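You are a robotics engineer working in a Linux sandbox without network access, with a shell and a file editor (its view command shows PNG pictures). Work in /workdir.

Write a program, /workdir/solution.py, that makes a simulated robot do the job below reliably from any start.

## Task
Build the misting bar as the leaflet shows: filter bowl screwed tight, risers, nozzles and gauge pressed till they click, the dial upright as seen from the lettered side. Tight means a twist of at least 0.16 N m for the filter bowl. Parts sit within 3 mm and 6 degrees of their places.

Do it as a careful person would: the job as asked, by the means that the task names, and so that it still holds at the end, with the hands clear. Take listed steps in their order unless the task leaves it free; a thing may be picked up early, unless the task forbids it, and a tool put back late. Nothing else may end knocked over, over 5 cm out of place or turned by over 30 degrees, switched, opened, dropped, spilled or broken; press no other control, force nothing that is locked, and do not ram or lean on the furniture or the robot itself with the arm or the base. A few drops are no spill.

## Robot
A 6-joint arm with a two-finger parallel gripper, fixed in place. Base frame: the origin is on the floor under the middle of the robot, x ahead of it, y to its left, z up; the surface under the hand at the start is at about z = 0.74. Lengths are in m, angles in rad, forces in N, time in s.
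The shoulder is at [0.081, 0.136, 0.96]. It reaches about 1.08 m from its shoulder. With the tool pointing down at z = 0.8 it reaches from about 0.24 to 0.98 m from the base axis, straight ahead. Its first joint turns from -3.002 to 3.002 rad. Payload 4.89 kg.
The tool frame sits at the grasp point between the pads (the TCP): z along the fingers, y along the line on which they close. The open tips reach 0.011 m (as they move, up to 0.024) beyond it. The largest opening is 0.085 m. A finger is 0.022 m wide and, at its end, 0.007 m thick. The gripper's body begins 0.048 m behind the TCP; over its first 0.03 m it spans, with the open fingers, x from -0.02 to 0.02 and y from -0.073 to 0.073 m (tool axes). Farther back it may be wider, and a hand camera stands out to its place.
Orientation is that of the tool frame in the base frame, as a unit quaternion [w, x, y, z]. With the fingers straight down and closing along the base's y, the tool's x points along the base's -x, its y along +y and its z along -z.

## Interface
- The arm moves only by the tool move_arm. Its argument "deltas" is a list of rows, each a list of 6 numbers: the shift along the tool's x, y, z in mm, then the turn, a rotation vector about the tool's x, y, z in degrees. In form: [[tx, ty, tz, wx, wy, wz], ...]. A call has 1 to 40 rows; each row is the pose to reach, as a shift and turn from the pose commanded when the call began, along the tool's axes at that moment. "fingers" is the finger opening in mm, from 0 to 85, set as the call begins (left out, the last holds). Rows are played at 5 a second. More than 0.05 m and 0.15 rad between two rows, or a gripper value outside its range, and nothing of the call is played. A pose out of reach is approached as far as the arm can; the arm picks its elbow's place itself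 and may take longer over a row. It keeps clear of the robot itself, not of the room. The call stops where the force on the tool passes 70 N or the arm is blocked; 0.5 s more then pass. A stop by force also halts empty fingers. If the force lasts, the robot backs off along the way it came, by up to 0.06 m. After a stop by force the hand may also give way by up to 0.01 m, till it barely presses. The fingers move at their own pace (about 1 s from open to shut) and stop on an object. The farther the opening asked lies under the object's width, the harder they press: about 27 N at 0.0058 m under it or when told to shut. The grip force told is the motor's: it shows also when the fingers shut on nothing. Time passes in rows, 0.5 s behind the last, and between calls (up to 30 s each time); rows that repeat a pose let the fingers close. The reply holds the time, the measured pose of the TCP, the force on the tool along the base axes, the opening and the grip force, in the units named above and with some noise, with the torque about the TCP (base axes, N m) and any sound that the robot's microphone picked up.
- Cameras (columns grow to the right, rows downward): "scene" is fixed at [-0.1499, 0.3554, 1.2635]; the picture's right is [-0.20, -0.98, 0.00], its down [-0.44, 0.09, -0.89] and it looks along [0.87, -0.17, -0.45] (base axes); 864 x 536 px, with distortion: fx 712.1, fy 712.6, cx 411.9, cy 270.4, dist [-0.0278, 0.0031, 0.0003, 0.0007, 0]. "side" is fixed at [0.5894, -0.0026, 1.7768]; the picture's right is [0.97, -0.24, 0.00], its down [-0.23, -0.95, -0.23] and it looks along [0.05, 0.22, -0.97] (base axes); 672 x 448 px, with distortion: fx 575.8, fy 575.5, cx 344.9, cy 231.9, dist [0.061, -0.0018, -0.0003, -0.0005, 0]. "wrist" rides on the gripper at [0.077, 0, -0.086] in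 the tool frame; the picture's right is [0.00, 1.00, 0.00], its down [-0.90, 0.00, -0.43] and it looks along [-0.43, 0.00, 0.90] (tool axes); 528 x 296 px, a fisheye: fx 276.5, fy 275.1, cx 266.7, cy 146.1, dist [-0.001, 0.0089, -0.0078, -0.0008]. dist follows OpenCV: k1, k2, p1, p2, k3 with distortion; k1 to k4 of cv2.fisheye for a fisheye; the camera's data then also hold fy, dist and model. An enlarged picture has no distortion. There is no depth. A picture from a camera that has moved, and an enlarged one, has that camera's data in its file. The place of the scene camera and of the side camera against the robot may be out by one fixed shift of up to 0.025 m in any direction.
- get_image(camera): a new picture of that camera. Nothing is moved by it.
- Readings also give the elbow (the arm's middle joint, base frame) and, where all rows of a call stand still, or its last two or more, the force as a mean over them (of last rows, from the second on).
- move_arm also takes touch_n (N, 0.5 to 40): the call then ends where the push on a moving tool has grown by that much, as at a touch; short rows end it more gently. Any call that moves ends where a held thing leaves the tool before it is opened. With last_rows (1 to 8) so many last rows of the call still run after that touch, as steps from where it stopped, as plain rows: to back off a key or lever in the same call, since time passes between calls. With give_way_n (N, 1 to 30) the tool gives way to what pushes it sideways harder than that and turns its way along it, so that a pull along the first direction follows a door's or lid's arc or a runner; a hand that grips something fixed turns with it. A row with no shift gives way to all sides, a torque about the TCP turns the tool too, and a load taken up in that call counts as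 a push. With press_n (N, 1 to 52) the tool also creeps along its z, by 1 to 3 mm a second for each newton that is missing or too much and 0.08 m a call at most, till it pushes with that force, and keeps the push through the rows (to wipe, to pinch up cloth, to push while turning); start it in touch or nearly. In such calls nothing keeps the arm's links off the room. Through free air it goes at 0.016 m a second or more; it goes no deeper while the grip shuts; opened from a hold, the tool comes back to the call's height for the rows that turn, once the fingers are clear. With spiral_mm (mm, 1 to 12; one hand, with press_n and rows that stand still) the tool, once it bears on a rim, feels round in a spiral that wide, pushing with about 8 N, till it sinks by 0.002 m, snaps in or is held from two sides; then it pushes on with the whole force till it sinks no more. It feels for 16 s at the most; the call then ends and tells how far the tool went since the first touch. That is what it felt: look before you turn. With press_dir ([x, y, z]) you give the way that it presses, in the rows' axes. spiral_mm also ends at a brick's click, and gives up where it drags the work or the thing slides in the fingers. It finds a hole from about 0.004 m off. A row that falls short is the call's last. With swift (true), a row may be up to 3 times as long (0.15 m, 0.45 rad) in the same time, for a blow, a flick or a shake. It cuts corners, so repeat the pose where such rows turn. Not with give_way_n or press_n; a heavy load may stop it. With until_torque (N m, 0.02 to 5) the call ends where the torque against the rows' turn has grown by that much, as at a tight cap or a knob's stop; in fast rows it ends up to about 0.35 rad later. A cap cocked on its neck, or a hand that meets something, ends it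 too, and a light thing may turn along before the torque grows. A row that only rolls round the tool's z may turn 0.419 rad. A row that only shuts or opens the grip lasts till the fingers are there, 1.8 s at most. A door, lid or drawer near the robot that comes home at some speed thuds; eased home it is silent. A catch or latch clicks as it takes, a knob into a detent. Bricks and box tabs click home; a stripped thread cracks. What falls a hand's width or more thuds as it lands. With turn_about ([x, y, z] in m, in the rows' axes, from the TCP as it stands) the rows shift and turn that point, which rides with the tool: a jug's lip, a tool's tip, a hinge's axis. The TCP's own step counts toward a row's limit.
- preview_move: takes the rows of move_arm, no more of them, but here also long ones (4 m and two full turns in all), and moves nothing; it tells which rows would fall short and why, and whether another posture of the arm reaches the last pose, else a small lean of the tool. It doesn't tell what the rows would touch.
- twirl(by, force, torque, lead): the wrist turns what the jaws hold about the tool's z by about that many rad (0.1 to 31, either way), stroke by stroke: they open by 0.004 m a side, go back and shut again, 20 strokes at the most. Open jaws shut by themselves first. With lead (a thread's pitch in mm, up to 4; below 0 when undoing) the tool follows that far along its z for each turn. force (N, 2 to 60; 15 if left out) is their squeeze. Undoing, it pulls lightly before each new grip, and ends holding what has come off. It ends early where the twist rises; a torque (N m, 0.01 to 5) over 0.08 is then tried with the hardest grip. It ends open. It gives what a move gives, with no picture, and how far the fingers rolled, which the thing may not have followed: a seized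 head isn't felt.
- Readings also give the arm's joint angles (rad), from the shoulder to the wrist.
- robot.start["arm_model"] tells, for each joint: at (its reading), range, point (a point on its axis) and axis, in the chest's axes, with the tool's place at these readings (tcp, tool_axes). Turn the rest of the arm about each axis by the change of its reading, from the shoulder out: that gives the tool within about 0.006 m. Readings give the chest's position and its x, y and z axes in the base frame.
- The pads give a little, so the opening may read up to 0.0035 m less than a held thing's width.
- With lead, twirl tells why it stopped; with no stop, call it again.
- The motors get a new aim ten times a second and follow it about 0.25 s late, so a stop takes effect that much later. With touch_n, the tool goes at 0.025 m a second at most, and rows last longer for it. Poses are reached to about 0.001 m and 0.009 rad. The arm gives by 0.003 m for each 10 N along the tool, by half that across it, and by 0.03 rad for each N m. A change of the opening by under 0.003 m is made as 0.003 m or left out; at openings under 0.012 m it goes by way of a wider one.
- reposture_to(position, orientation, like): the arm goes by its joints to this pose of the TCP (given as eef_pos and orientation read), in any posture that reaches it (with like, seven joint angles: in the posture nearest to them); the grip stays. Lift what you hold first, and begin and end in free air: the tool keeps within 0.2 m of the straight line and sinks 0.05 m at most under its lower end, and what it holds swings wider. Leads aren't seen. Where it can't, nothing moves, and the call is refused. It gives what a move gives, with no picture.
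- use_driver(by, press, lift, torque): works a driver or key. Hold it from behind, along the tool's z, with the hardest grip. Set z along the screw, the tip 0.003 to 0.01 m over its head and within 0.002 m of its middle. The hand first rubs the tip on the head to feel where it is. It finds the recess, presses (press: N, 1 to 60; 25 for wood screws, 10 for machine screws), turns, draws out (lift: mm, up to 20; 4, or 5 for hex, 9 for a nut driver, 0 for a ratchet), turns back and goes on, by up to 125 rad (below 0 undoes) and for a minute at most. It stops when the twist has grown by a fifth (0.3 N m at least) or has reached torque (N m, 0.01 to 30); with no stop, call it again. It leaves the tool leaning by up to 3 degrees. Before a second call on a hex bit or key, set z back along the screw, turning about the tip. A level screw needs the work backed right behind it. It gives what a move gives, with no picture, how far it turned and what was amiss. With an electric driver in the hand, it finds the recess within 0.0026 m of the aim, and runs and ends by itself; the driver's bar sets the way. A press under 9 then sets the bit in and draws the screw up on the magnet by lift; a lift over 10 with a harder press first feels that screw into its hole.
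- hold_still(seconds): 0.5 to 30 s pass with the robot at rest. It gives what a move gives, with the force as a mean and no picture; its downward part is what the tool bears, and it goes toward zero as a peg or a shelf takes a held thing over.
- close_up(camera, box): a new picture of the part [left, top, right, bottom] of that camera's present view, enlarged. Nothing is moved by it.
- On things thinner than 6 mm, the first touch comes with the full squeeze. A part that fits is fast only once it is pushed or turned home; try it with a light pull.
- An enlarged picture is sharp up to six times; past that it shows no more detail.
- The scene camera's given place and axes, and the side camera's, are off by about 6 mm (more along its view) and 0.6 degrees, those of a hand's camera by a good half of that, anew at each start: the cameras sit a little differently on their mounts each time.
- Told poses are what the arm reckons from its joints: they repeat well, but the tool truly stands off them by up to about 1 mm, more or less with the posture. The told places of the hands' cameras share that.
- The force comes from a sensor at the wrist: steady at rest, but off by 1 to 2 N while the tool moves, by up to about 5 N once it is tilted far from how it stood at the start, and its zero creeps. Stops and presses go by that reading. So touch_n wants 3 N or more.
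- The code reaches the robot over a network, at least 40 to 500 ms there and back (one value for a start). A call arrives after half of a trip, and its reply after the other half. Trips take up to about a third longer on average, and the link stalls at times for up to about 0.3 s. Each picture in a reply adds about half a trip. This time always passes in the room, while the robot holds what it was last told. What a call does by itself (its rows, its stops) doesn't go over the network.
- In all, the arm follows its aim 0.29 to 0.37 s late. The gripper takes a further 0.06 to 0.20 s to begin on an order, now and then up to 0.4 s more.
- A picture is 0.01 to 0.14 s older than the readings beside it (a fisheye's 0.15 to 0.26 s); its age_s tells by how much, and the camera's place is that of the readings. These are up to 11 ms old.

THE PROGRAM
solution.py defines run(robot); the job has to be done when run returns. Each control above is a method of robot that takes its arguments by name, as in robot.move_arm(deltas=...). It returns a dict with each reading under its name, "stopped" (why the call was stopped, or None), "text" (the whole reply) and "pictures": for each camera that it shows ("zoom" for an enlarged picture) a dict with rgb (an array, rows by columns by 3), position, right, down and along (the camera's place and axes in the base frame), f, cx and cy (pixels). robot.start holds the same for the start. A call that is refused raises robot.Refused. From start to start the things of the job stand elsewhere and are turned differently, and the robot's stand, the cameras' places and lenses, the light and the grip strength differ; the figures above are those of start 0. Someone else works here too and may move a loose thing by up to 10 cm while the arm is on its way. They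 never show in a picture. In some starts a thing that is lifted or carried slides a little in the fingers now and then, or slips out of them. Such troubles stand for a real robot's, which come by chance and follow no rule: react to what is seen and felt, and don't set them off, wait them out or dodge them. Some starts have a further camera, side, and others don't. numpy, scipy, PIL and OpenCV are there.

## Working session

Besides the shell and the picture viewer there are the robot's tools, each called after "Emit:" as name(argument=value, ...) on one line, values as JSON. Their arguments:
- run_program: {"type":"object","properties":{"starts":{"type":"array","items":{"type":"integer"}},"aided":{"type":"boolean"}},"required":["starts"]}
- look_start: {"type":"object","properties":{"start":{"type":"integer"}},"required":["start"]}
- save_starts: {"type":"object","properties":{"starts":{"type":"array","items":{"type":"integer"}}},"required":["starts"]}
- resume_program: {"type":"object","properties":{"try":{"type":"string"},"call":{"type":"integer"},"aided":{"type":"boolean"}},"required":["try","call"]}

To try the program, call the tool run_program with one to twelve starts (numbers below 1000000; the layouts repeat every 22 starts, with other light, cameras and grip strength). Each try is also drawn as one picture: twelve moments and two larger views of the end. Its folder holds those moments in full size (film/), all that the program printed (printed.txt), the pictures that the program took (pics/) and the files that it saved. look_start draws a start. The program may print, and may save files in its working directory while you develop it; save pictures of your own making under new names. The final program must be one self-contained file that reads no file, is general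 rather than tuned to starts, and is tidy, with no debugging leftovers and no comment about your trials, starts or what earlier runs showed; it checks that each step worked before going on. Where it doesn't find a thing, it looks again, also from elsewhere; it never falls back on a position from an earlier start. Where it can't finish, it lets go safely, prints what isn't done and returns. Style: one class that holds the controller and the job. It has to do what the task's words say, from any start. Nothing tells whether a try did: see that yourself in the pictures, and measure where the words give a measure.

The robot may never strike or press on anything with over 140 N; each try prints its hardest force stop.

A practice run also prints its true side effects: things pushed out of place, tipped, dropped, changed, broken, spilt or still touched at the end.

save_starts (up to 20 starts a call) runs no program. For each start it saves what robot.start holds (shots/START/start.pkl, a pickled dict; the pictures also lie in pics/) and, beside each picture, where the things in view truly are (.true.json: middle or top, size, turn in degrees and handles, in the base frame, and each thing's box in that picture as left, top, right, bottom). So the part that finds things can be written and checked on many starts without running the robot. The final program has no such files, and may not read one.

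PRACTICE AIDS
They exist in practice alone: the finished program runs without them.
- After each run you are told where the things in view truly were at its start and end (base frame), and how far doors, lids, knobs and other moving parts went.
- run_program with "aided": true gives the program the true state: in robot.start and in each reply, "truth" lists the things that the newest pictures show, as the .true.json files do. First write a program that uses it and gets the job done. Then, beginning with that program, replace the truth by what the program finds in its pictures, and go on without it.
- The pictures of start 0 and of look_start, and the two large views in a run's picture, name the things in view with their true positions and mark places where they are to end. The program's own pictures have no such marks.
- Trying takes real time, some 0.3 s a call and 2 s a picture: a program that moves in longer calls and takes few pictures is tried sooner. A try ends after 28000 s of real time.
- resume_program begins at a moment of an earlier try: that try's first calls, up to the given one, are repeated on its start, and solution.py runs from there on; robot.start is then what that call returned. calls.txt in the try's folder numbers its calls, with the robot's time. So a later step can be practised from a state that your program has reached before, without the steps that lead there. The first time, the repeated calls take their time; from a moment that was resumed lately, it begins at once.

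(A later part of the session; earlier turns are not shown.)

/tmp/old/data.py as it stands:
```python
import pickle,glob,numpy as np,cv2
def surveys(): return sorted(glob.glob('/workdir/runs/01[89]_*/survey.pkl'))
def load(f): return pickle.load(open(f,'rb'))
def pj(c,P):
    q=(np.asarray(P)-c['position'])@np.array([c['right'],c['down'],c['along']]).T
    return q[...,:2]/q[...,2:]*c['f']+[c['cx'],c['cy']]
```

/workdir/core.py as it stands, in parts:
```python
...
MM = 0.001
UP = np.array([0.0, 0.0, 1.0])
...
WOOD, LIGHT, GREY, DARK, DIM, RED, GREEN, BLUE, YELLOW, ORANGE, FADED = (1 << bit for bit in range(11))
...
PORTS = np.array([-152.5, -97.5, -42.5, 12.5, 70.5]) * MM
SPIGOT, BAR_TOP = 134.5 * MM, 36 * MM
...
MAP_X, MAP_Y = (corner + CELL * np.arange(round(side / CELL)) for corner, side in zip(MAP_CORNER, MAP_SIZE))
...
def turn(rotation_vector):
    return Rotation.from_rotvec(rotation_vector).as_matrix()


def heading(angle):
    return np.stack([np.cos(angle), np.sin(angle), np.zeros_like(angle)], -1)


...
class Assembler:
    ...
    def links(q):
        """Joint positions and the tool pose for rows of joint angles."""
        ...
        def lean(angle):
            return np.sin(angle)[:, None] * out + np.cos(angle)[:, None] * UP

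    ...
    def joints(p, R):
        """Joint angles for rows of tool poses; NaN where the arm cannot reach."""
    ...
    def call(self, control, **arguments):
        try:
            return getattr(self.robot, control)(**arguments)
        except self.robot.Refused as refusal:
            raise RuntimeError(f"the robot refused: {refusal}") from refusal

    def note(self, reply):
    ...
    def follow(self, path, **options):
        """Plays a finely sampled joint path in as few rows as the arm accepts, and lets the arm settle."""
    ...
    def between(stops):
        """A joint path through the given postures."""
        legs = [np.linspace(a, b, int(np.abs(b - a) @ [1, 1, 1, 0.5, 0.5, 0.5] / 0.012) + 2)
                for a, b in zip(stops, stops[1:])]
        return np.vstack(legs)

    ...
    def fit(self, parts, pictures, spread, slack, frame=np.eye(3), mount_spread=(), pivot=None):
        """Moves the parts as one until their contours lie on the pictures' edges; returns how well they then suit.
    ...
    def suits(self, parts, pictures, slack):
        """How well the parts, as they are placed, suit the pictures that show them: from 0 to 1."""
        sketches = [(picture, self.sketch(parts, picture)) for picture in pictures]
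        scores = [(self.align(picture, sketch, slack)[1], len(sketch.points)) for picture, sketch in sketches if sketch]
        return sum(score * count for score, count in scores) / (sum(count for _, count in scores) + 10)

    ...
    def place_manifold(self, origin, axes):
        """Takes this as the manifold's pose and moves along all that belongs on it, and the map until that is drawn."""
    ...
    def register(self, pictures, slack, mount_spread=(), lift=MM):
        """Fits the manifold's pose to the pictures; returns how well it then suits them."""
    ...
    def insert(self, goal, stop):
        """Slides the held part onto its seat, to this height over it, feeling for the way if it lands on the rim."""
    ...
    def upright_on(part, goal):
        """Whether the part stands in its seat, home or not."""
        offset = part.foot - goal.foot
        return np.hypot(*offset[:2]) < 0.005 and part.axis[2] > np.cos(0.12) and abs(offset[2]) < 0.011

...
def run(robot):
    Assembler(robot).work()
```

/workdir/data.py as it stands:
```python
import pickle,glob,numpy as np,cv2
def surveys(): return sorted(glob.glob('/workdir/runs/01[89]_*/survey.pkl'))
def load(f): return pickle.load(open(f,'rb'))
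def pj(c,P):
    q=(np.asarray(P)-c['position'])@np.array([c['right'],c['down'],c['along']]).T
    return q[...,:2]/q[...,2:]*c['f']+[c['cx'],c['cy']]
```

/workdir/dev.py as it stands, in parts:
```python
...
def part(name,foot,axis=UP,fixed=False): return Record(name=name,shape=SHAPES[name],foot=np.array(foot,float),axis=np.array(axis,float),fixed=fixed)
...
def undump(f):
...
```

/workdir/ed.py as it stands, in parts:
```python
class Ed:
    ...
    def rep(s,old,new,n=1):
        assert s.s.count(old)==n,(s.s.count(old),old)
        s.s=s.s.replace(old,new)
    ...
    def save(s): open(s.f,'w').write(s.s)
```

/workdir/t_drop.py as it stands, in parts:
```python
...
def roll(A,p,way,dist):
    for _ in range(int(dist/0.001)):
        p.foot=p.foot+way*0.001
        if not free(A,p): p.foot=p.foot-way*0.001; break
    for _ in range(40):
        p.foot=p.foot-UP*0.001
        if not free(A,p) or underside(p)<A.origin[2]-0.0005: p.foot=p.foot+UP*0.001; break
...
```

```bash
cd /workdir; cat ed.py; cat dev.py; cat t_reg.py; ls runs/030*/ov/*register*; awk 'length>120{print FILENAME": "FNR": "length}' core.py
```

```text
class Ed:
    def __init__(s,f='/workdir/core.py'): s.f=f; s.s=open(f).read()
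    def rep(s,old,new,n=1):
        assert s.s.count(old)==n,(s.s.count(old),old)
        s.s=s.s.replace(old,new)
    def block(s,start,end,new):
        a=s.s.index(start); b=s.s.index(end,a) if end else len(s.s); s.s=s.s[:a]+new+s.s[b:]
    def save(s): open(s.f,'w').write(s.s)
from core import *
import data, json, time, copy
from mont import mont
def mk(start=None):
    import pickle
    start=start or pickle.load(open('/workdir/shots/3/start.pkl','rb'))
    return Assembler(Record(start=start))
def part(name,foot,axis=UP,fixed=False): return Record(name=name,shape=SHAPES[name],foot=np.array(foot,float),axis=np.array(axis,float),fixed=fixed)
def pic(A,c,wood=None):
    P=A.develop(c,wood); P.rgb=c['rgb']
    if 'w' in c: A.width,A.p,A.R=c['w'],c['p'],c['R']; A.mask_hand(P)
    return P
def loadpng(path):
    c=json.load(open(path[:-4]+'.json')); c['rgb']=cv2.imread(path)[...,::-1].copy(); return c
def overlay(A,P,parts,scale=1,crop=None):
    im=cv2.resize((255*(P.rgb[...,::-1]/255.)**0.8).astype(np.uint8),None,fx=scale,fy=scale,interpolation=cv2.INTER_CUBIC)
    im[cv2.resize(np.isfinite(P.near).astype(np.uint8),im.shape[1::-1])>0,0]=140
    for p in parts:
        k=A.sketch([p],P)
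        for u in (k.pixels if k else []): cv2.circle(im,tuple(np.rint(((u+0.5)*scale-0.5)*16).astype(int).tolist()),18,(255,0,255),-1,cv2.LINE_AA,4)
    if crop:
        p=parts[0]; u=(A.project(P,p.foot+p.axis*p.shape.length/2)[0]*scale)
        im=cv2.getRectSubPix(im,(crop,crop),(float(u[0]),float(u[1])))
    return im
def truth_part(t):
    n=t['name'].replace('mist ','').replace('nozzle strainer','strainer').replace('filter ','').replace('pressure ','')
    if n not in SHAPES: return None
    y,ti=np.radians([t['yaw'],t['tilt']]); a=np.sin(ti)*heading(y)+np.cos(ti)*UP
    return part(n,np.array(t['centre'])-a*SHAPES[n].length/2,a)
def manifold(A):
    W=lambda *v: A.origin+A.axes@np.array(v)
    return [part('port',W(x,0,BAR_TOP),fixed=True) for x in PORTS]+[part('spigot',W(SPIGOT,0,BAR_TOP),fixed=True)]

def residuals(A,p,pics,reach=0.0012):
    """signed outward offsets (mm) of edges, per contour: list of (h,r,kind,mean dh, mean dr)"""
    out={}
    for P in pics:
        k=A.sketch([p],P)
        if not k: continue
        found,w=A.edges(P,k,0,reach); o=k.points-p.foot; h=o@p.axis; rad=o-h[:,None]*p.axis; r=np.linalg.norm(rad,axis=1)
        e=dot(found-k.pixels,k.normal)*k.scale
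        jh=dot(A.project(P,k.points+1e-4*p.axis)[0]-k.pixels,k.normal)*k.scale/1e-4; jr=dot(A.project(P,k.points+1e-4*unit(rad))[0]-k.pixels,k.normal)*k.scale/1e-4
        for i in range(len(h)):
            if w[i]<0.5: continue
            d=np.hypot(p.shape.h-h[i],p.shape.r-r[i]); key=('rim',int(d.argmin())) if d.min()<1e-5 else ('side',int(np.searchsorted(p.shape.h,h[i])))
            out.setdefault(key,[]).append((jh[i],jr[i],e[i]*1e3))
    return out
def report(shape,outs):
    keys=sorted({k for o in outs for k in o})
    for k in keys:
        v=np.array([x for o in outs for x in o.get(k,[])]); w=np.ones(len(v))
        for _ in range(8):
            x=np.linalg.solve(v[:,:2].T*w@v[:,:2]+0.3*np.eye(2),v[:,:2].T@(w*v[:,2])); w=1/(1+((v[:,2]-v[:,:2]@x)/0.25)**2)
        print('  ',k,round(shape.h[k[1]]*1e3,1),round(shape.r[k[1]]*1e3,1),'n',len(v),'dh,dr',np.round(x,2),'w',round(w.mean(),2))
def showclasses(P):
    im=np.full(P.classes.shape+(3,),(90,0,90),np.uint8)
    for bit,c in ((DIM,(0,70,110)),(WOOD,(120,170,200)),(GREY,(130,130,130)),(LIGHT,(255,255,255)),(DARK,(0,0,0)),(ORANGE,(0,128,255)),(RED,(0,0,255)),(GREEN,(0,200,0)),(BLUE,(255,0,0)),(YELLOW,(0,255,255))):
        im[P.classes&bit>0]=c
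    return im
def scene(i):
    import pickle
    f=data.surveys()[i]; d=data.load(f); A=mk(d['start']); A.mount,o,ax=pickle.load(open('/workdir/reg.pkl','rb'))[f]; A.place_manifold(o,ax)
    A.wood=pic(A,d['pics'][1]).wood; P=[pic(A,c,A.wood) for c in d['pics'] if c['tag']=='survey']
    return A,P,d
def undump(f):
    import pickle
    d=pickle.load(open(f,'rb')); A=mk(); A.__dict__.update(d['state']); pics=[]
    for p in A.parts+A.fittings+[d['part'],d['before']]: p.shape=SHAPES[p.name]
    keep=A.p,A.R,A.width
    for P in d['pics']:
        Q=A.develop(dict(rgb=P.rgb,position=P.position,right=P.axes[0],down=P.axes[1],along=P.axes[2],f=P.f,cx=P.centre[0],cy=P.centre[1]),A.wood)
        Q.hand=getattr(P,'hand',keep); A.p,A.R,A.width=Q.hand; A.mask_hand(Q); Q.rgb=P.rgb; pics.append(Q)
    A.p,A.R,A.width=keep
    T=[q for q in map(truth_part,d['truth']) if q and q.name==d['part'].name]
    tr=min(T,key=lambda q:np.linalg.norm(middle(q)-middle(d['before'])),default=None)
    return A,pics,d['part'],d['before'],tr
from dev import *
import pickle
out={}
for f in data.surveys():
    d=data.load(f); A=mk(d['start']); t=time.time()
    P=[pic(A,c) for c in d['pics'] if c['tag']=='survey']; wood=np.mean([p.wood for p in P],0)
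    C=[pic(A,c,wood) for c in d['pics'] if c['tag']=='cal']
    A.place_manifold(*A.spot_manifold(P[0])[1:])
    s0=A.register(P[:1],0.012)
    e0=np.round((A.origin-d['origin'])@A.axes*1e3,1),round(np.degrees(A.axes[:,0]@d['axes'][:,1]),2)
    s=A.register(P+C,0.014,[.003]*3+[.006]*3)
    print(f[-22:-11],round(s0,2),*e0,round(s,2),'mount',np.round(A.mount*1e3,1),'dorig',np.round((A.origin-d['origin'])@A.axes*1e3,1),'yaw',round(np.degrees(A.axes[:,0]@d['axes'][:,1]),2),round(time.time()-t,1))
    out[f]=(A.mount,A.origin,A.axes)
pickle.dump(out,open('reg.pkl','wb'))
runs/030_start301/ov/0101_register.pkl
runs/030_start304/ov/0138_register.pkl
runs/030_start305/ov/0116_register.pkl
runs/030_start306/ov/0139_register.pkl
runs/030_start306/ov/0346_register.pkl
runs/030_start306/ov/0421_register.pkl
runs/030_start308/ov/0115_register.pkl
runs/030_start309/ov/0174_register.pkl
runs/030_start310/ov/0099_register.pkl
runs/030_start311/ov/0116_register.pkl
runs/030_start311/ov/0301_register.pkl
runs/030_start312/ov/0117_register.pkl
runs/030_start312/ov/0380_register.pkl
core.py: 68: 129
core.py: 141: 121
core.py: 905: 121
core.py: 1075: 123
core.py: 1281: 124
core.py: 1677: 122
```

```bash
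cd /workdir; export OMP_NUM_THREADS=1; cat > t_reg2.py <<'E'
from dev import *
import glob,sys
np.set_printoptions(suppress=True,precision=1,linewidth=200)
rng=np.random.default_rng(0)
for f in sorted(glob.glob('runs/030*/ov/*register.pkl')):
    A,pics,_,_,_=undump(f); A.distances=np.zeros((2,2,2)); b=A.bar
    seated=[p for p in A.parts if p.seated]
    out=[]
    for d in ([0,0],[0.003,0.003],[0.012,0],[0,0.02],[0.03,0.02],[0.055,0]):
        A.place_manifold(b.origin+b.axes@np.r_[d,0],b.axes)
        s=A.register(pics,0.005,lift=0.01*MM); e=np.linalg.norm(A.bar.origin-b.origin)*1e3
        s2=A.suits([p for p in seated if 'riser' in p.name or p.name=='gauge']+A.fittings,pics,0)
        out.append(f'{s:.2f}/{s2:.2f}@{e:.0f}')
    print(f[5:-13],len(pics),len(seated),*out)
E
python3 t_reg2.py
```

```text
030_start301/ov/0101 2 2 0.54/0.54@0 0.55/0.54@0 0.21/0.21@6 0.13/0.13@14 0.03/0.03@37 0.38/0.38@55
030_start304/ov/0138 2 2 0.61/0.61@0 0.61/0.61@0 0.26/0.26@4 0.12/0.12@18 0.04/0.04@39 0.36/0.37@55
030_start305/ov/0116 2 2 0.65/0.65@0 0.65/0.65@0 0.27/0.27@5 0.19/0.18@12 0.04/0.04@42 0.47/0.47@55
030_start306/ov/0139 2 2 0.58/0.58@0 0.58/0.58@0 0.24/0.23@4 0.13/0.13@14 0.04/0.04@39 0.34/0.34@55
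030_start306/ov/0346 2 11 0.43/0.62@0 0.41/0.62@0 0.30/0.33@3 0.10/0.14@16 0.05/0.04@35 0.27/0.17@55
030_start306/ov/0421 2 13 0.43/0.59@0 0.40/0.58@0 0.20/0.20@5 0.10/0.15@15 0.05/0.06@33 0.26/0.16@55
030_start308/ov/0115 2 2 0.59/0.59@0 0.58/0.59@0 0.23/0.24@5 0.14/0.14@13 0.04/0.04@41 0.36/0.36@55
030_start309/ov/0174 2 2 0.57/0.57@0 0.58/0.58@0 0.24/0.24@4 0.11/0.11@18 0.03/0.03@39 0.35/0.35@55
030_start310/ov/0099 2 2 0.52/0.52@0 0.52/0.52@0 0.22/0.22@5 0.10/0.10@17 0.03/0.03@37 0.30/0.30@55
030_start311/ov/0116 2 2 0.66/0.66@0 0.65/0.66@0 0.21/0.20@9 0.18/0.18@13 0.04/0.04@33 0.45/0.45@55
030_start311/ov/0301 2 11 0.52/0.70@0 0.47/0.70@0 0.24/0.33@4 0.13/0.20@13 0.09/0.06@40 0.38/0.18@55
030_start312/ov/0117 2 2 0.61/0.61@0 0.61/0.61@0 0.27/0.26@4 0.14/0.14@13 0.04/0.04@37 0.41/0.41@55
030_start312/ov/0380 2 13 0.46/0.68@0 0.43/0.68@0 0.26/0.30@5 0.13/0.18@14 0.07/0.07@34 0.31/0.19@55
```

```bash
cd /workdir; export OMP_NUM_THREADS=1; python3 - <<'E'
from ed import Ed
e=Ed()
e.rep('''        """Fits the manifold's pose to the pictures; returns how well it then suits them."""
        spread = [slack, slack, lift, 0.0003, 0.0003, 4 * slack]
        score = self.fit(self.fittings, pictures, spread, slack, mount_spread=mount_spread)
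''','''        """Fits the manifold's pose to the pictures; returns how well it then suits them, with all that is on it."""
        spread = [slack, slack, lift, 0.0003, 0.0003, 4 * slack]
        self.fit(self.fittings, pictures, spread, slack, mount_spread=mount_spread)
''')
e.rep('''        self.place_manifold(self.fittings[2].foot - axes @ [PORTS[2], 0, BAR_TOP], axes)
        return score
''','''        self.place_manifold(self.fittings[2].foot - axes @ [PORTS[2], 0, BAR_TOP], axes)
        return self.suits(self.fittings + [part for part in self.parts if part.seated], pictures, 0)
''')
e.rep('''        self.follow(best_path[np.abs(best_path - self.q).sum(axis=1).argmin()::-1][:25])
''','''        self.follow(self.between([self.q, *best_path[np.abs(best_path - self.q).sum(axis=1).argmin()::-1][:25]]))
''')
e.rep('''    def fixed_views(self):
''','''    def unfold(self):
        """Brings an arm that starts folded over backwards into the kind of posture that all planning is made for."""
        if np.abs(self.joints(self.p[None], self.R[None])[0] - self.q).max() < 0.2:
            return
        pan = np.clip(np.arctan2(self.p[1], self.p[0]), -1.0, 1.0)
        q = np.array([pan, 0.0, 1.4, 1.4, np.pi / 2, pan])
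        arm = self.links(q[None])
        self.note(self.call("reposture_to", position=arm.p[0].tolist(), like=np.insert(q, 2, 0.0).tolist(),
                            orientation=np.roll(Rotation.from_matrix(arm.R[0]).as_quat(), 1).tolist()))
        self.aim = self.p, self.R
        if np.abs(self.q - q).max() > 0.2:
            raise RuntimeError("the arm cannot unfold")

    def fixed_views(self):
''')
e.rep('''        for stage in (self.survey, self.build):
''','''        for stage in (self.unfold, self.survey, self.build):
''')
e.rep('''                       (15, 6, LIGHT | GREY | FADED), (24, 6, LIGHT | GREY | FADED), (24, 0, LIGHT)], [(LIGHT, 21)], [19.5], 15),
''','''                       (15, 6, LIGHT | GREY | FADED), (24, 6, LIGHT | GREY | FADED), (24, 0, LIGHT)],
                      [(LIGHT, 21)], [19.5], 15),
''')
e.rep('''    return part.foot[2] + np.min(np.minimum(low * part.axis[2], high * part.axis[2]) - radius * np.hypot(*part.axis[:2]))
''','''    rims = np.minimum(low * part.axis[2], high * part.axis[2]) - radius * np.hypot(*part.axis[:2])
    return part.foot[2] + rims.min()
''')
e.rep('''            slope, offset = stats.theilslopes(MAP_Y[leaflet.argmax(axis=0)][columns], MAP_X[columns], method="joint")[:2]
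''','''            edge = MAP_Y[leaflet.argmax(axis=0)]
            slope, offset = stats.theilslopes(edge[columns], MAP_X[columns], method="joint")[:2]
''')
e.rep('''        return Record(foot=foot[keep], axis=axis[keep], firm=firm[keep], central=(aside == 0)[keep] & (deep[keep] > 0.009))
''','''        central = (aside == 0) & (deep > 0.009)
        return Record(foot=foot[keep], axis=axis[keep], firm=firm[keep], central=central[keep])
''')
e.rep('''        R = turn(lean[:, None] * heading(azimuth)) @ turn(yaw[:, None] * UP) @ np.stack([np.cross(UP, side), side, -UP], -1)
''','''        upright = np.stack([np.cross(UP, side), side, -UP], -1)
        R = turn(lean[:, None] * heading(azimuth)) @ turn(yaw[:, None] * UP) @ upright
''')
e.rep('''        return [goal for goal in goals
                if not any(part.seated and part.name == goal.name and self.upright_on(part, goal) for part in self.parts)]
''','''        seated = [part for part in self.parts if part.seated]
        return [goal for goal in goals
                if not any(part.name == goal.name and self.upright_on(part, goal) for part in seated)]
''')
e.save()
E
awk 'length>120{print FILENAME": "FNR": "length}' core.py
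cat > mk.sh <<'E'
#!/bin/bash
# mk.sh final | dev
cd /workdir
if [ "$1" = final ]; then grep -v '# DEV' core.py > solution.py; python3 -m py_compile solution.py && md5sum solution.py
else printf '%s\n' "import sys; sys.path.insert(0,'/workdir')" "import devlog" "def run(robot): devlog.run(robot,keep=True)" > solution.py; fi
E
chmod +x mk.sh; ./mk.sh dev; python3 -c "import core"
```

```text
(no output)
```

Emit:
run_program(starts=[993,1047,1201,1311,1341,1385,1627,1275], aided=true)

```text
start 993: the program ran to its end; ended at 781 s after 389 calls; force stops 0; side effects: none; picture: runs/043_start993/film.png
truly, at the start (base frame, m): nozzle strainer middle [0.347, -0.737, 0.752], turned -16.0 degrees; nozzle strainer middle [0.223, -0.758, 0.752], turned 78.0 degrees; nozzle strainer middle [0.365, -0.42, 0.752], turned -66.0 degrees; nozzle strainer middle [0.261, -0.794, 0.752], turned 18.0 degrees; filter cartridge middle [0.266, -0.337, 0.763], turned -102.0 degrees; blue riser middle [0.419, -0.288, 0.799], turned -135.0 degrees; blue mist nozzle middle [0.645, -0.373, 0.751], turned -121.0 degrees; red riser middle [0.492, -0.215, 0.784], turned -135.0 degrees; red mist nozzle middle [0.345, -0.27, 0.751], turned 91.0 degrees; green riser middle [0.455, -0.252, 0.807], turned -135.0 degrees; green mist nozzle middle [0.514, -0.304, 0.751], turned 63.0 degrees; yellow riser middle [0.382, -0.325, 0.792], turned -135.0 degrees; yellow mist nozzle middle [0.479, -0.595, 0.751], turned -20.0 degrees; pressure gauge middle [0.63, -0.278, 0.761], turned -90.0 degrees; filter bowl middle [0.125, -0.591, 0.762], turned 137.0 degrees; pumice jug middle [0.599, -0.117, 0.803], turned 135.0 degrees
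truly, at the end (base frame, m): nozzle strainer middle [0.456, -0.433, 0.844], turned -1.0 degrees; nozzle strainer middle [0.496, -0.395, 0.874], turned 108.0 degrees; nozzle strainer middle [0.379, -0.511, 0.859], turned -66.0 degrees; nozzle strainer middle [0.418, -0.473, 0.889], turned 34.0 degrees; filter cartridge middle [0.292, -0.597, 0.809], turned -103.0 degrees; blue riser middle [0.496, -0.395, 0.828], turned -134.0 degrees; blue mist nozzle middle [0.496, -0.395, 0.881], turned -90.0 degrees; red riser middle [0.457, -0.433, 0.813], turned -151.0 degrees; red mist nozzle middle [0.457, -0.433, 0.851], turned -179.0 degrees; green riser middle [0.418, -0.472, 0.835], turned -150.0 degrees; green mist nozzle middle [0.418, -0.472, 0.896], turned -70.0 degrees; yellow riser middle [0.379, -0.511, 0.82], turned -149.0 degrees; yellow mist nozzle middle [0.379, -0.511, 0.866], turned -144.0 degrees; pressure gauge middle [0.338, -0.552, 0.799], turned -135.0 degrees; filter bowl middle [0.292, -0.597, 0.809], turned 129.0 degrees; misting manifold middle [0.388, -0.502, 0.77], turned -135.0 degrees
bowl: it is not where it was
The misting bar is built.
calls 389 pics 99 clock 781 real 1211 cpu 80

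start 1047: the program ran to its end; ended at 771 s after 407 calls; force stops 0; side effects: none; picture: runs/043_start1047/film.png
truly, at the start (base frame, m): nozzle strainer middle [0.251, -0.381, 0.752], turned -137.0 degrees; nozzle strainer middle [0.457, -0.572, 0.752], turned -69.0 degrees; nozzle strainer middle [0.104, -0.523, 0.752], turned -12.0 degrees; nozzle strainer middle [0.155, -0.926, 0.752], turned -153.0 degrees; filter cartridge middle [0.037, -0.623, 0.763], turned -129.0 degrees; blue riser middle [0.277, -0.501, 0.799], turned -135.0 degrees; blue mist nozzle middle [0.485, -0.507, 0.751], turned 9.0 degrees; red riser middle [0.351, -0.427, 0.784], turned -135.0 degrees; red mist nozzle middle [0.523, -0.578, 0.751], turned -54.0 degrees; green riser middle [0.314, -0.464, 0.807], turned -135.0 degrees; green mist nozzle middle [0.345, -0.806, 0.751], turned 65.0 degrees; yellow riser middle [0.241, -0.537, 0.792], turned -135.0 degrees; yellow mist nozzle middle [0.61, -0.715, 0.751], turned -58.0 degrees; pressure gauge middle [0.375, -0.755, 0.761], turned 55.0 degrees; filter bowl middle [0.071, -0.895, 0.762], turned 96.0 degrees; misting manifold middle [0.247, -0.715, 0.77], turned -135.0 degrees
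truly, at the end (base frame, m): nozzle strainer middle [0.276, -0.686, 0.889], turned -137.0 degrees; nozzle strainer middle [0.355, -0.608, 0.874], turned -84.0 degrees; nozzle strainer middle [0.315, -0.647, 0.844], turned -134.0 degrees; filter cartridge middle [0.151, -0.81, 0.809], turned -113.0 degrees; blue riser middle [0.354, -0.607, 0.828], turned -134.0 degrees; blue mist nozzle middle [0.354, -0.607, 0.882], turned 159.0 degrees; red riser middle [0.315, -0.646, 0.813], turned -150.0 degrees; red mist nozzle middle [0.315, -0.646, 0.851], turned 110.0 degrees; green riser middle [0.276, -0.685, 0.835], turned -135.0 degrees; green mist nozzle middle [0.277, -0.685, 0.897], turned -161.0 degrees; yellow riser middle [0.237, -0.724, 0.82], turned -135.0 degrees; yellow mist nozzle middle [0.237, -0.724, 0.866], turned -170.0 degrees; pressure gauge middle [0.196, -0.765, 0.799], turned -136.0 degrees; filter bowl middle [0.151, -0.81, 0.809], turned 96.0 degrees; misting manifold middle [0.246, -0.715, 0.77], turned -135.0 degrees; leaflet middle [0.399, -0.961, 0.873], turned -137.0 degrees
yellow nozzle: it slipped out of the fingers
blue nozzle: it slipped out of the fingers
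The misting bar is built.
calls 407 pics 102 clock 771 real 1316 cpu 97

start 1201: the program ran to its end; ended at 1020 s after 456 calls; force stops 0; side effects: none; picture: runs/043_start1201/film.png
truly, at the start (base frame, m): nozzle strainer middle [0.251, -0.381, 0.752], turned -137.0 degrees; nozzle strainer middle [0.457, -0.572, 0.752], turned -69.0 degrees; nozzle strainer middle [0.104, -0.523, 0.752], turned -12.0 degrees; nozzle strainer middle [0.155, -0.926, 0.752], turned -153.0 degrees; filter cartridge middle [0.037, -0.623, 0.763], turned -129.0 degrees; blue riser middle [0.277, -0.501, 0.799], turned -135.0 degrees; blue mist nozzle middle [0.485, -0.507, 0.751], turned 9.0 degrees; red riser middle [0.351, -0.427, 0.784], turned -135.0 degrees; red mist nozzle middle [0.523, -0.578, 0.751], turned -54.0 degrees; green riser middle [0.314, -0.464, 0.807], turned -135.0 degrees; green mist nozzle middle [0.345, -0.806, 0.751], turned 65.0 degrees; yellow riser middle [0.241, -0.537, 0.792], turned -135.0 degrees; yellow mist nozzle middle [0.61, -0.715, 0.751], turned -58.0 degrees; pressure gauge middle [0.375, -0.755, 0.761], turned 55.0 degrees; filter bowl middle [0.071, -0.895, 0.762], turned 96.0 degrees; misting manifold middle [0.247, -0.715, 0.77], turned -135.0 degrees
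truly, at the end (base frame, m): nozzle strainer middle [0.276, -0.686, 0.889], turned -122.0 degrees; nozzle strainer middle [0.315, -0.646, 0.844], turned -61.0 degrees; nozzle strainer middle [0.238, -0.724, 0.859], turned 3.0 degrees; nozzle strainer middle [0.354, -0.608, 0.874], turned -138.0 degrees; filter cartridge middle [0.151, -0.81, 0.809], turned -112.0 degrees; blue riser middle [0.354, -0.607, 0.828], turned -134.0 degrees; blue mist nozzle middle [0.354, -0.607, 0.881], turned 122.0 degrees; red riser middle [0.315, -0.646, 0.813], turned -151.0 degrees; red mist nozzle middle [0.315, -0.646, 0.851], turned 99.0 degrees; green riser middle [0.276, -0.685, 0.835], turned -135.0 degrees; green mist nozzle middle [0.276, -0.685, 0.896], turned 174.0 degrees; yellow riser middle [0.237, -0.724, 0.82], turned -135.0 degrees; yellow mist nozzle middle [0.237, -0.724, 0.867], turned 163.0 degrees; pressure gauge middle [0.196, -0.765, 0.799], turned -135.0 degrees; filter bowl middle [0.151, -0.81, 0.809], turned 97.0 degrees; misting manifold middle [0.246, -0.715, 0.77], turned -135.0 degrees
red nozzle: it is not in its seat
green nozzle: it is not in its seat
The misting bar is built.
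calls 456 pics 110 clock 1020 real 1676 cpu 92

start 1311: the program ran to its end; ended at 830 s after 381 calls; force stops 0; side effects: none; picture: runs/043_start1311/film.png
truly, at the start (base frame, m): nozzle strainer middle [0.251, -0.381, 0.752], turned -137.0 degrees; nozzle strainer middle [0.457, -0.572, 0.752], turned -69.0 degrees; nozzle strainer middle [0.104, -0.523, 0.752], turned -12.0 degrees; nozzle strainer middle [0.155, -0.926, 0.752], turned -153.0 degrees; filter cartridge middle [0.037, -0.623, 0.763], turned -129.0 degrees; blue riser middle [0.277, -0.501, 0.799], turned -135.0 degrees; blue mist nozzle middle [0.485, -0.507, 0.751], turned 9.0 degrees; red riser middle [0.351, -0.427, 0.784], turned -135.0 degrees; red mist nozzle middle [0.523, -0.578, 0.751], turned -54.0 degrees; green riser middle [0.314, -0.464, 0.807], turned -135.0 degrees; green mist nozzle middle [0.345, -0.806, 0.751], turned 65.0 degrees; yellow riser middle [0.241, -0.537, 0.792], turned -135.0 degrees; yellow mist nozzle middle [0.61, -0.715, 0.751], turned -58.0 degrees; pressure gauge middle [0.375, -0.755, 0.761], turned 55.0 degrees; filter bowl middle [0.071, -0.895, 0.762], turned 96.0 degrees; misting manifold middle [0.247, -0.715, 0.77], turned -135.0 degrees
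truly, at the end (base frame, m): nozzle strainer middle [0.276, -0.685, 0.889], turned -137.0 degrees; nozzle strainer middle [0.355, -0.607, 0.874], turned -83.0 degrees; nozzle strainer middle [0.238, -0.723, 0.859], turned 4.0 degrees; nozzle strainer middle [0.316, -0.646, 0.844], turned -137.0 degrees; filter cartridge middle [0.151, -0.81, 0.809], turned -111.0 degrees; blue riser middle [0.355, -0.607, 0.828], turned -134.0 degrees; blue mist nozzle middle [0.354, -0.607, 0.881], turned 69.0 degrees; red riser middle [0.316, -0.646, 0.813], turned -150.0 degrees; red mist nozzle middle [0.316, -0.646, 0.851], turned 110.0 degrees; green riser middle [0.277, -0.685, 0.835], turned -135.0 degrees; green mist nozzle middle [0.277, -0.685, 0.896], turned -158.0 degrees; yellow riser middle [0.238, -0.724, 0.82], turned -135.0 degrees; yellow mist nozzle middle [0.237, -0.724, 0.866], turned -21.0 degrees; pressure gauge middle [0.196, -0.764, 0.799], turned -135.0 degrees; filter bowl middle [0.151, -0.81, 0.809], turned 96.0 degrees; misting manifold middle [0.246, -0.715, 0.77], turned -135.0 degrees
yellow nozzle: it slipped out of the fingers
The misting bar is built.
calls 381 pics 95 clock 830 real 1372 cpu 91

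start 1341: the program ran to its end; ended at 819 s after 379 calls; force stops 0; side effects: none; picture: runs/043_start1341/film.png
truly, at the start (base frame, m): nozzle strainer middle [0.165, -0.479, 0.752], turned 162.0 degrees; nozzle strainer middle [0.528, -0.218, 0.752], turned -48.0 degrees; nozzle strainer middle [0.245, -0.476, 0.752], turned -75.0 degrees; nozzle strainer middle [0.218, -0.829, 0.752], turned 96.0 degrees; filter cartridge middle [0.3, -0.372, 0.763], turned -15.0 degrees; blue riser middle [0.419, -0.359, 0.799], turned -135.0 degrees; blue mist nozzle middle [0.538, -0.352, 0.751], turned -67.0 degrees; red riser middle [0.492, -0.286, 0.784], turned -135.0 degrees; red mist nozzle middle [0.359, -0.484, 0.751], turned 119.0 degrees; green riser middle [0.455, -0.322, 0.807], turned -135.0 degrees; green mist nozzle middle [0.493, -0.632, 0.751], turned 1.0 degrees; yellow riser middle [0.382, -0.396, 0.792], turned -135.0 degrees; yellow mist nozzle middle [0.572, -0.39, 0.751], turned -48.0 degrees; pressure gauge middle [0.573, -0.535, 0.761], turned -1.0 degrees; filter bowl middle [0.18, -0.75, 0.762], turned 110.0 degrees; pumice jug middle [0.599, -0.188, 0.803], turned 135.0 degrees
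truly, at the end (base frame, m): nozzle strainer middle [0.379, -0.583, 0.859], turned 177.0 degrees; nozzle strainer middle [0.496, -0.466, 0.874], turned -78.0 degrees; nozzle strainer middle [0.456, -0.505, 0.844], turned -3.0 degrees; nozzle strainer middle [0.418, -0.543, 0.889], turned 110.0 degrees; filter cartridge middle [0.292, -0.669, 0.809], turned -15.0 degrees; blue riser middle [0.496, -0.466, 0.828], turned -135.0 degrees; blue mist nozzle middle [0.496, -0.466, 0.881], turned 114.0 degrees; red riser middle [0.457, -0.505, 0.813], turned -151.0 degrees; red mist nozzle middle [0.457, -0.505, 0.851], turned 177.0 degrees; green riser middle [0.418, -0.544, 0.835], turned -151.0 degrees; green mist nozzle middle [0.417, -0.544, 0.896], turned -149.0 degrees; yellow riser middle [0.379, -0.582, 0.82], turned -135.0 degrees; yellow mist nozzle middle [0.379, -0.582, 0.866], turned 117.0 degrees; pressure gauge middle [0.338, -0.623, 0.799], turned -135.0 degrees; filter bowl middle [0.292, -0.669, 0.809], turned 108.0 degrees; misting manifold middle [0.388, -0.574, 0.77], turned -135.0 degrees
red nozzle: it is not in its seat
The misting bar is built.
calls 379 pics 91 clock 819 real 1256 cpu 82

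start 1385: the program ran to its end; ended at 831 s after 379 calls; force stops 0; side effects: none; picture: runs/043_start1385/film.png
truly, at the start (base frame, m): nozzle strainer middle [0.165, -0.479, 0.752], turned 162.0 degrees; nozzle strainer middle [0.528, -0.218, 0.752], turned -48.0 degrees; nozzle strainer middle [0.245, -0.476, 0.752], turned -75.0 degrees; nozzle strainer middle [0.217, -0.829, 0.752], turned 96.0 degrees; filter cartridge middle [0.3, -0.372, 0.763], turned -15.0 degrees; blue riser middle [0.419, -0.359, 0.799], turned -135.0 degrees; blue mist nozzle middle [0.538, -0.352, 0.751], turned -67.0 degrees; red riser middle [0.492, -0.286, 0.784], turned -135.0 degrees; red mist nozzle middle [0.359, -0.484, 0.751], turned 119.0 degrees; green riser middle [0.455, -0.322, 0.807], turned -135.0 degrees; green mist nozzle middle [0.493, -0.633, 0.751], turned 1.0 degrees; yellow riser middle [0.382, -0.396, 0.792], turned -135.0 degrees; yellow mist nozzle middle [0.572, -0.39, 0.751], turned -48.0 degrees; pressure gauge middle [0.573, -0.535, 0.761], turned -1.0 degrees; filter bowl middle [0.18, -0.751, 0.762], turned 110.0 degrees
truly, at the end (base frame, m): nozzle strainer middle [0.418, -0.544, 0.889], turned -168.0 degrees; nozzle strainer middle [0.496, -0.466, 0.874], turned -63.0 degrees; nozzle strainer middle [0.379, -0.582, 0.859], turned -48.0 degrees; nozzle strainer middle [0.456, -0.505, 0.844], turned 110.0 degrees; filter cartridge middle [0.292, -0.668, 0.809], turned -14.0 degrees; blue riser middle [0.496, -0.466, 0.828], turned -136.0 degrees; blue mist nozzle middle [0.496, -0.466, 0.881], turned 114.0 degrees; red riser middle [0.457, -0.505, 0.813], turned -151.0 degrees; red mist nozzle middle [0.456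, -0.505, 0.851], turned 158.0 degrees; green riser middle [0.418, -0.543, 0.835], turned -150.0 degrees; green mist nozzle middle [0.418, -0.543, 0.896], turned -150.0 degrees; yellow riser middle [0.379, -0.582, 0.82], turned -131.0 degrees; yellow mist nozzle middle [0.379, -0.582, 0.866], turned 134.0 degrees; pressure gauge middle [0.337, -0.623, 0.799], turned -135.0 degrees; filter bowl middle [0.292, -0.668, 0.809], turned 96.0 degrees; misting manifold middle [0.387, -0.573, 0.77], turned -135.0 degrees
yellow nozzle: it is not in its seat
The misting bar is built.
calls 379 pics 91 clock 831 real 1339 cpu 78

start 1627: the program ran to its end; ended at 2 s after 2 calls; force stops 0; side effects: none; picture: runs/043_start1627/film.png
truly, at the start (base frame, m): nozzle strainer middle [0.165, -0.479, 0.752], turned 162.0 degrees; nozzle strainer middle [0.528, -0.218, 0.752], turned -48.0 degrees; nozzle strainer middle [0.245, -0.476, 0.752], turned -75.0 degrees; nozzle strainer middle [0.218, -0.829, 0.752], turned 96.0 degrees; filter cartridge middle [0.3, -0.372, 0.763], turned -15.0 degrees; blue riser middle [0.419, -0.359, 0.799], turned -135.0 degrees; blue mist nozzle middle [0.538, -0.352, 0.751], turned -67.0 degrees; red riser middle [0.492, -0.286, 0.784], turned -135.0 degrees; red mist nozzle middle [0.359, -0.484, 0.751], turned 119.0 degrees; green riser middle [0.455, -0.322, 0.807], turned -135.0 degrees; green mist nozzle middle [0.493, -0.632, 0.751], turned 1.0 degrees; yellow riser middle [0.382, -0.396, 0.792], turned -135.0 degrees; yellow mist nozzle middle [0.572, -0.39, 0.751], turned -48.0 degrees; pressure gauge middle [0.573, -0.535, 0.761], turned -1.0 degrees; filter bowl middle [0.18, -0.75, 0.762], turned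 110.0 degrees
truly, at the end (base frame, m): nozzle strainer middle [0.165, -0.479, 0.752], turned 162.0 degrees; nozzle strainer middle [0.528, -0.218, 0.752], turned -48.0 degrees; nozzle strainer middle [0.245, -0.476, 0.752], turned -75.0 degrees; nozzle strainer middle [0.218, -0.829, 0.752], turned 96.0 degrees; filter cartridge middle [0.3, -0.372, 0.763], turned -15.0 degrees; blue riser middle [0.419, -0.359, 0.799], turned -135.0 degrees; blue mist nozzle middle [0.538, -0.352, 0.751], turned -67.0 degrees; red riser middle [0.492, -0.286, 0.784], turned -135.0 degrees; red mist nozzle middle [0.359, -0.484, 0.751], turned 119.0 degrees; green riser middle [0.455, -0.322, 0.807], turned -135.0 degrees; green mist nozzle middle [0.493, -0.632, 0.751], turned 1.0 degrees; yellow riser middle [0.382, -0.396, 0.792], turned -135.0 degrees; yellow mist nozzle middle [0.572, -0.39, 0.751], turned -48.0 degrees; pressure gauge middle [0.573, -0.535, 0.761], turned -1.0 degrees; filter bowl middle [0.18, -0.75, 0.762], turned 110.0 degrees
Stopped: the robot refused: it found no way there; nothing moved
Not fitted: cartridge, bowl, gauge, red riser, yellow riser, blue riser, green riser, strainer, strainer, strainer, strainer, red nozzle, yellow nozzle, blue nozzle, green nozzle.
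calls 1 pics 0 clock 2 real 4 cpu 1

start 1275: the program ran to its end; ended at 889 s after 421 calls; force stops 0; side effects: none; picture: runs/043_start1275/film.png
truly, at the start (base frame, m): nozzle strainer middle [0.165, -0.479, 0.752], turned 162.0 degrees; nozzle strainer middle [0.528, -0.218, 0.752], turned -48.0 degrees; nozzle strainer middle [0.245, -0.476, 0.752], turned -75.0 degrees; nozzle strainer middle [0.218, -0.829, 0.752], turned 96.0 degrees; filter cartridge middle [0.3, -0.372, 0.763], turned -15.0 degrees; blue riser middle [0.419, -0.359, 0.799], turned -135.0 degrees; blue mist nozzle middle [0.538, -0.352, 0.751], turned -67.0 degrees; red riser middle [0.492, -0.286, 0.784], turned -135.0 degrees; red mist nozzle middle [0.359, -0.484, 0.751], turned 119.0 degrees; green riser middle [0.455, -0.322, 0.807], turned -135.0 degrees; green mist nozzle middle [0.493, -0.632, 0.751], turned 1.0 degrees; yellow riser middle [0.382, -0.396, 0.792], turned -135.0 degrees; yellow mist nozzle middle [0.572, -0.39, 0.751], turned -48.0 degrees; pressure gauge middle [0.573, -0.535, 0.761], turned -1.0 degrees; filter bowl middle [0.18, -0.75, 0.762], turned 110.0 degrees; misting manifold middle [0.388, -0.574, 0.77], turned -135.0 degrees
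truly, at the end (base frame, m): nozzle strainer middle [0.496, -0.467, 0.874], turned -168.0 degrees; nozzle strainer middle [0.418, -0.544, 0.889], turned -76.0 degrees; nozzle strainer middle [0.379, -0.583, 0.859], turned -60.0 degrees; nozzle strainer middle [0.456, -0.505, 0.844], turned 110.0 degrees; filter cartridge middle [0.292, -0.669, 0.809], turned -15.0 degrees; blue riser middle [0.495, -0.466, 0.828], turned 45.0 degrees; blue mist nozzle middle [0.496, -0.466, 0.881], turned 113.0 degrees; red riser middle [0.457, -0.505, 0.813], turned -151.0 degrees; red mist nozzle middle [0.457, -0.505, 0.851], turned -125.0 degrees; green riser middle [0.418, -0.544, 0.835], turned -150.0 degrees; green mist nozzle middle [0.418, -0.544, 0.896], turned 76.0 degrees; yellow riser middle [0.379, -0.583, 0.82], turned -134.0 degrees; yellow mist nozzle middle [0.379, -0.583, 0.866], turned 117.0 degrees; pressure gauge middle [0.338, -0.624, 0.799], turned -135.0 degrees; filter bowl middle [0.292, -0.669, 0.809], turned 127.0 degrees; misting manifold middle [0.388, -0.574, 0.77], turned -135.0 degrees
blue riser: it does not go in
blue riser: it is not where it was
red nozzle: the fingers met something
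The misting bar is built.
calls 421 pics 112 clock 889 real 1362 cpu 82
```

```bash
cd /workdir; ./sm.sh 043_start993 043_start1047 043_start1201 043_start1311 043_start1341 043_start1385 043_start1275 | cut -c1-1500; grep -n "strainer" runs/043_start1047/log.txt | tail -22 | cut -c1-200
```

```text
== 043_start993
S 15 racks 2 car59 [#52 it is not where it was] bow152 <R [-0.4 -0.7 0. ] -0.14 truth (([-0.7, 0.8]), -135.0, (-135.2)) 13> gau49 rris32 yris31 bris30 gris31 str32 str31 str30 str31 <slid#301 was err[-1.5 2.4 -1. ] 6d moved [-1.4 0. -0.4] phi 60.2 err[-0.2 0.1 -2.4] 2d > rnoz66 <off#320  1.   1.7 -4.6> ynoz68 bnoz47 gnoz46
== 043_start1047
S 15 racks 2 car56 bow131 <R [-0.3 -0.5 -0. ] -0.14 truth (([-0.8, 0.8]), -135.0, (-135.14)) 12> gau49 rris29 yris27 bris28 gris28 str27 str26 str26 str28 rnoz35 <#303  w 0.0 STOP 11: the held thing left the tool {'heard': 'thud'}> [#303 it slipped out of the fingers] <R [ 0. -0. -0.] -0.01 truth (([-0.8, 0.8]), -135.0, (-135.15)) 10> ynoz112 [#344 it slipped out of the fingers] bnoz88 gnoz39
== 043_start1201
S 15 racks 2 car62 bow148 <R [ 0.4 -0.1 -0. ] -0.13 truth (([-0.6, 0.5]), -135.0, (-135.08)) 13> gau59 rris37 yris34 bris34 gris34 str32 str34 str33 str34 <captive#276> [#293 it is not in its seat] <R [0. 0.2 0. ] 0.02 truth (([-0.6, 0.2]), -135.0, (-135.06)) 12> rnoz112 ynoz84 bnoz112 <captive#415> [#430 it is not in its seat] <R [ 0.3 2.6 -0. ] 0.02 truth (([-0.9, -2.3]), -135.0, (-135.04)) 15> gnoz115
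== 043_start1311
S 15 racks 2 car61 bow157 <R [-0.9 -0.4 -0. ] -0.11 truth (([ 0.8, -0.5]), -135.0, (-135.12)) 13> gau58 rris35 yris33 bris32 gris34 str31 str31 str30 str31 rnoz40 <#294  w 0.0 STOP 15: the held thing left the tool {'heard': 'thud'}> [#294 it slipped out of the fingers] ynoz74 bnoz88 gnoz44
== 043_start1341
S 15 racks 2 car61 bow147 <R [-0.1 -0.4 -0. ] -0.08 truth (([-1.2, 0.3]), -135.0, (-135.08)) 14> <slid#118 was err[-0.2 -0.4 5.3] 2d moved [1.2 0. 4.9] phi -0.1 err[0.9 0.3 0.4] 2d > gau62 rris34 yris32 bris32 gris33 str34 str31 str32 str34 <captive#277> [#293 it is not in its seat] <R [ 0. -0.1 0. ] 0.04 truth (([-1.2, 0.4]), -135.0, (-135.04)) 17> rnoz113 ynoz40 bnoz40 gnoz45
== 043_start1385
S 15 racks 2 car61 bow154 <R [ 0.3 -0.7 -0. ] -0.25 truth (([-0.6, 0.7]), -135.0, (-135.21)) 14> gau59 rris35 yris33 bris32 gris34 str37 str33 str35 str33 rnoz41 <captive#297> [#313 it is not in its seat] <R [-0.2 -0.1 -0. ] -0.02 truth (([-0.4, 0.8]), -135.0, (-135.24)) 13> ynoz107 bnoz42 gnoz42
== 043_start1275
S 15 racks 2 car57 <off#58 1.5 0.3 3.4> bow137 <R [ 0.3 -0.1 0. ] -0.03 truth (([-1.9, 0.1]), -135.0, (-135.06)) 14> gau54 rris33 yris30 <slid#172 was err[-0.3 -0.2 19.5] 2d moved [10. 0. -1.2] phi 0.1 err[ 5. 5.5 20.3] 4d > <off#177  4.7  7.  20.1> [#181 it does not go in] <R [-0.1 -0.2 0. ] 0.02 truth (([-1.8, 0.3]), -135.0, (-135.03)) 10> [#191 it is not where it was] <R [0. 0.1 0. ] -0.07 truth (([-1.8, 0.2]), -135.0, (-135.1)) 15> bris145 gris33 str36 str30 str30 str41 [#331 the fingers met something] rnoz101 ynoz39 bnoz39 gnoz39
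28:    strainer foot[214.5  83.6   0.9] ax[-0.02  0.01  1.  ] sc0.78
29:    strainer foot[ -35.  -235.9    1.7] ax[-0.01  0.02  1.  ] sc0.76
30:    strainer foot[-249.1   47.6   -0.1] ax[-0.  0.  1.] sc0.76
31:    strainer foot[-239.9 -233.6    0.6] ax[0.01 0.04 1.  ] sc0.75
284:INSTALL strainer foot[-97.8  -0.3  92. ] ax[0. 0. 1.] sc0.00
290:   study strainer foot[213.   83.9   0.5] ax[-0.  0.  1.] sc0.74 err[ 0.5 -1.2 -0.2] 0d
300:   grip strainer foot[-97.9   0.2 126.6] ax[-0. -0.  1.] sc0.74 was err[ 0.1 -0.8 -0.2] 0d moved [0. 0. 0.] phi -14.8 err[ 0.1 -0.8 -0.2] 0d | still 0.74 best 0.74 err[-0.3 -0.5 -1.2] 1d
308:DONE strainer 27s
310:INSTALL strainer foot[ 12.2  -0.5 107. ] ax[0. 0. 1.] sc0.00
316:   study strainer foot[ -36.4 -236.1   -0.3] ax[-0.   -0.01  1.  ] sc0.74 err[-0.  -0.3 -1. ] 1d
326:   grip strainer foot[ 12.   -0.  141.5] ax[ 0. -0.  1.] sc0.74 was err[ 0.4 -1.8 -1.2] 0d moved [0. 0. 0.] phi -0.2 err[ 0.4 -1.8 -1.2] 0d | still 0.72 best 0.72 err[ 0.3 -1.6 -1. ] 1d
334:DONE strainer 26s
336:INSTALL strainer foot[-152.8   -0.1  122. ] ax[0. 0. 1.] sc0.00
342:   study strainer foot[-250.3   47.6   -0.6] ax[-0.   -0.01  1.  ] sc0.71 err[ 1.1 -0.9 -1.4] 1d
352:   grip strainer foot[-152.3   -0.   157.8] ax[-0. -0.  1.] sc0.71 was err[ 0.8 -1.1 -1. ] 1d moved [0. 0. 0.] phi -0.1 err[ 0.8 -1.1 -1. ] 1d | still 0.71 best 0.72 err[ 0.5 -0.8 -0.6] 1d
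360:DONE strainer 26s
362:INSTALL strainer foot[-42.8  -0.4 137. ] ax[0. 0. 1.] sc0.00
368:   study strainer foot[-240.9 -233.     0.4] ax[-0.   -0.01  1.  ] sc0.72 err[-0.1 -0.8 -0.3] 1d
378:   grip strainer foot[-41.9  -0.7 170.6] ax[-0.    0.01  1.  ] sc0.72 was err[ 0.2 -0.9 -1.1] 1d moved [0. 0. 0.] phi -0.1 err[ 0.2 -0.9 -1.1] 1d | still 0.72 best 0.72 err[-0.1 -0.7 -1.5] 1d
387:DONE strainer 28s
```

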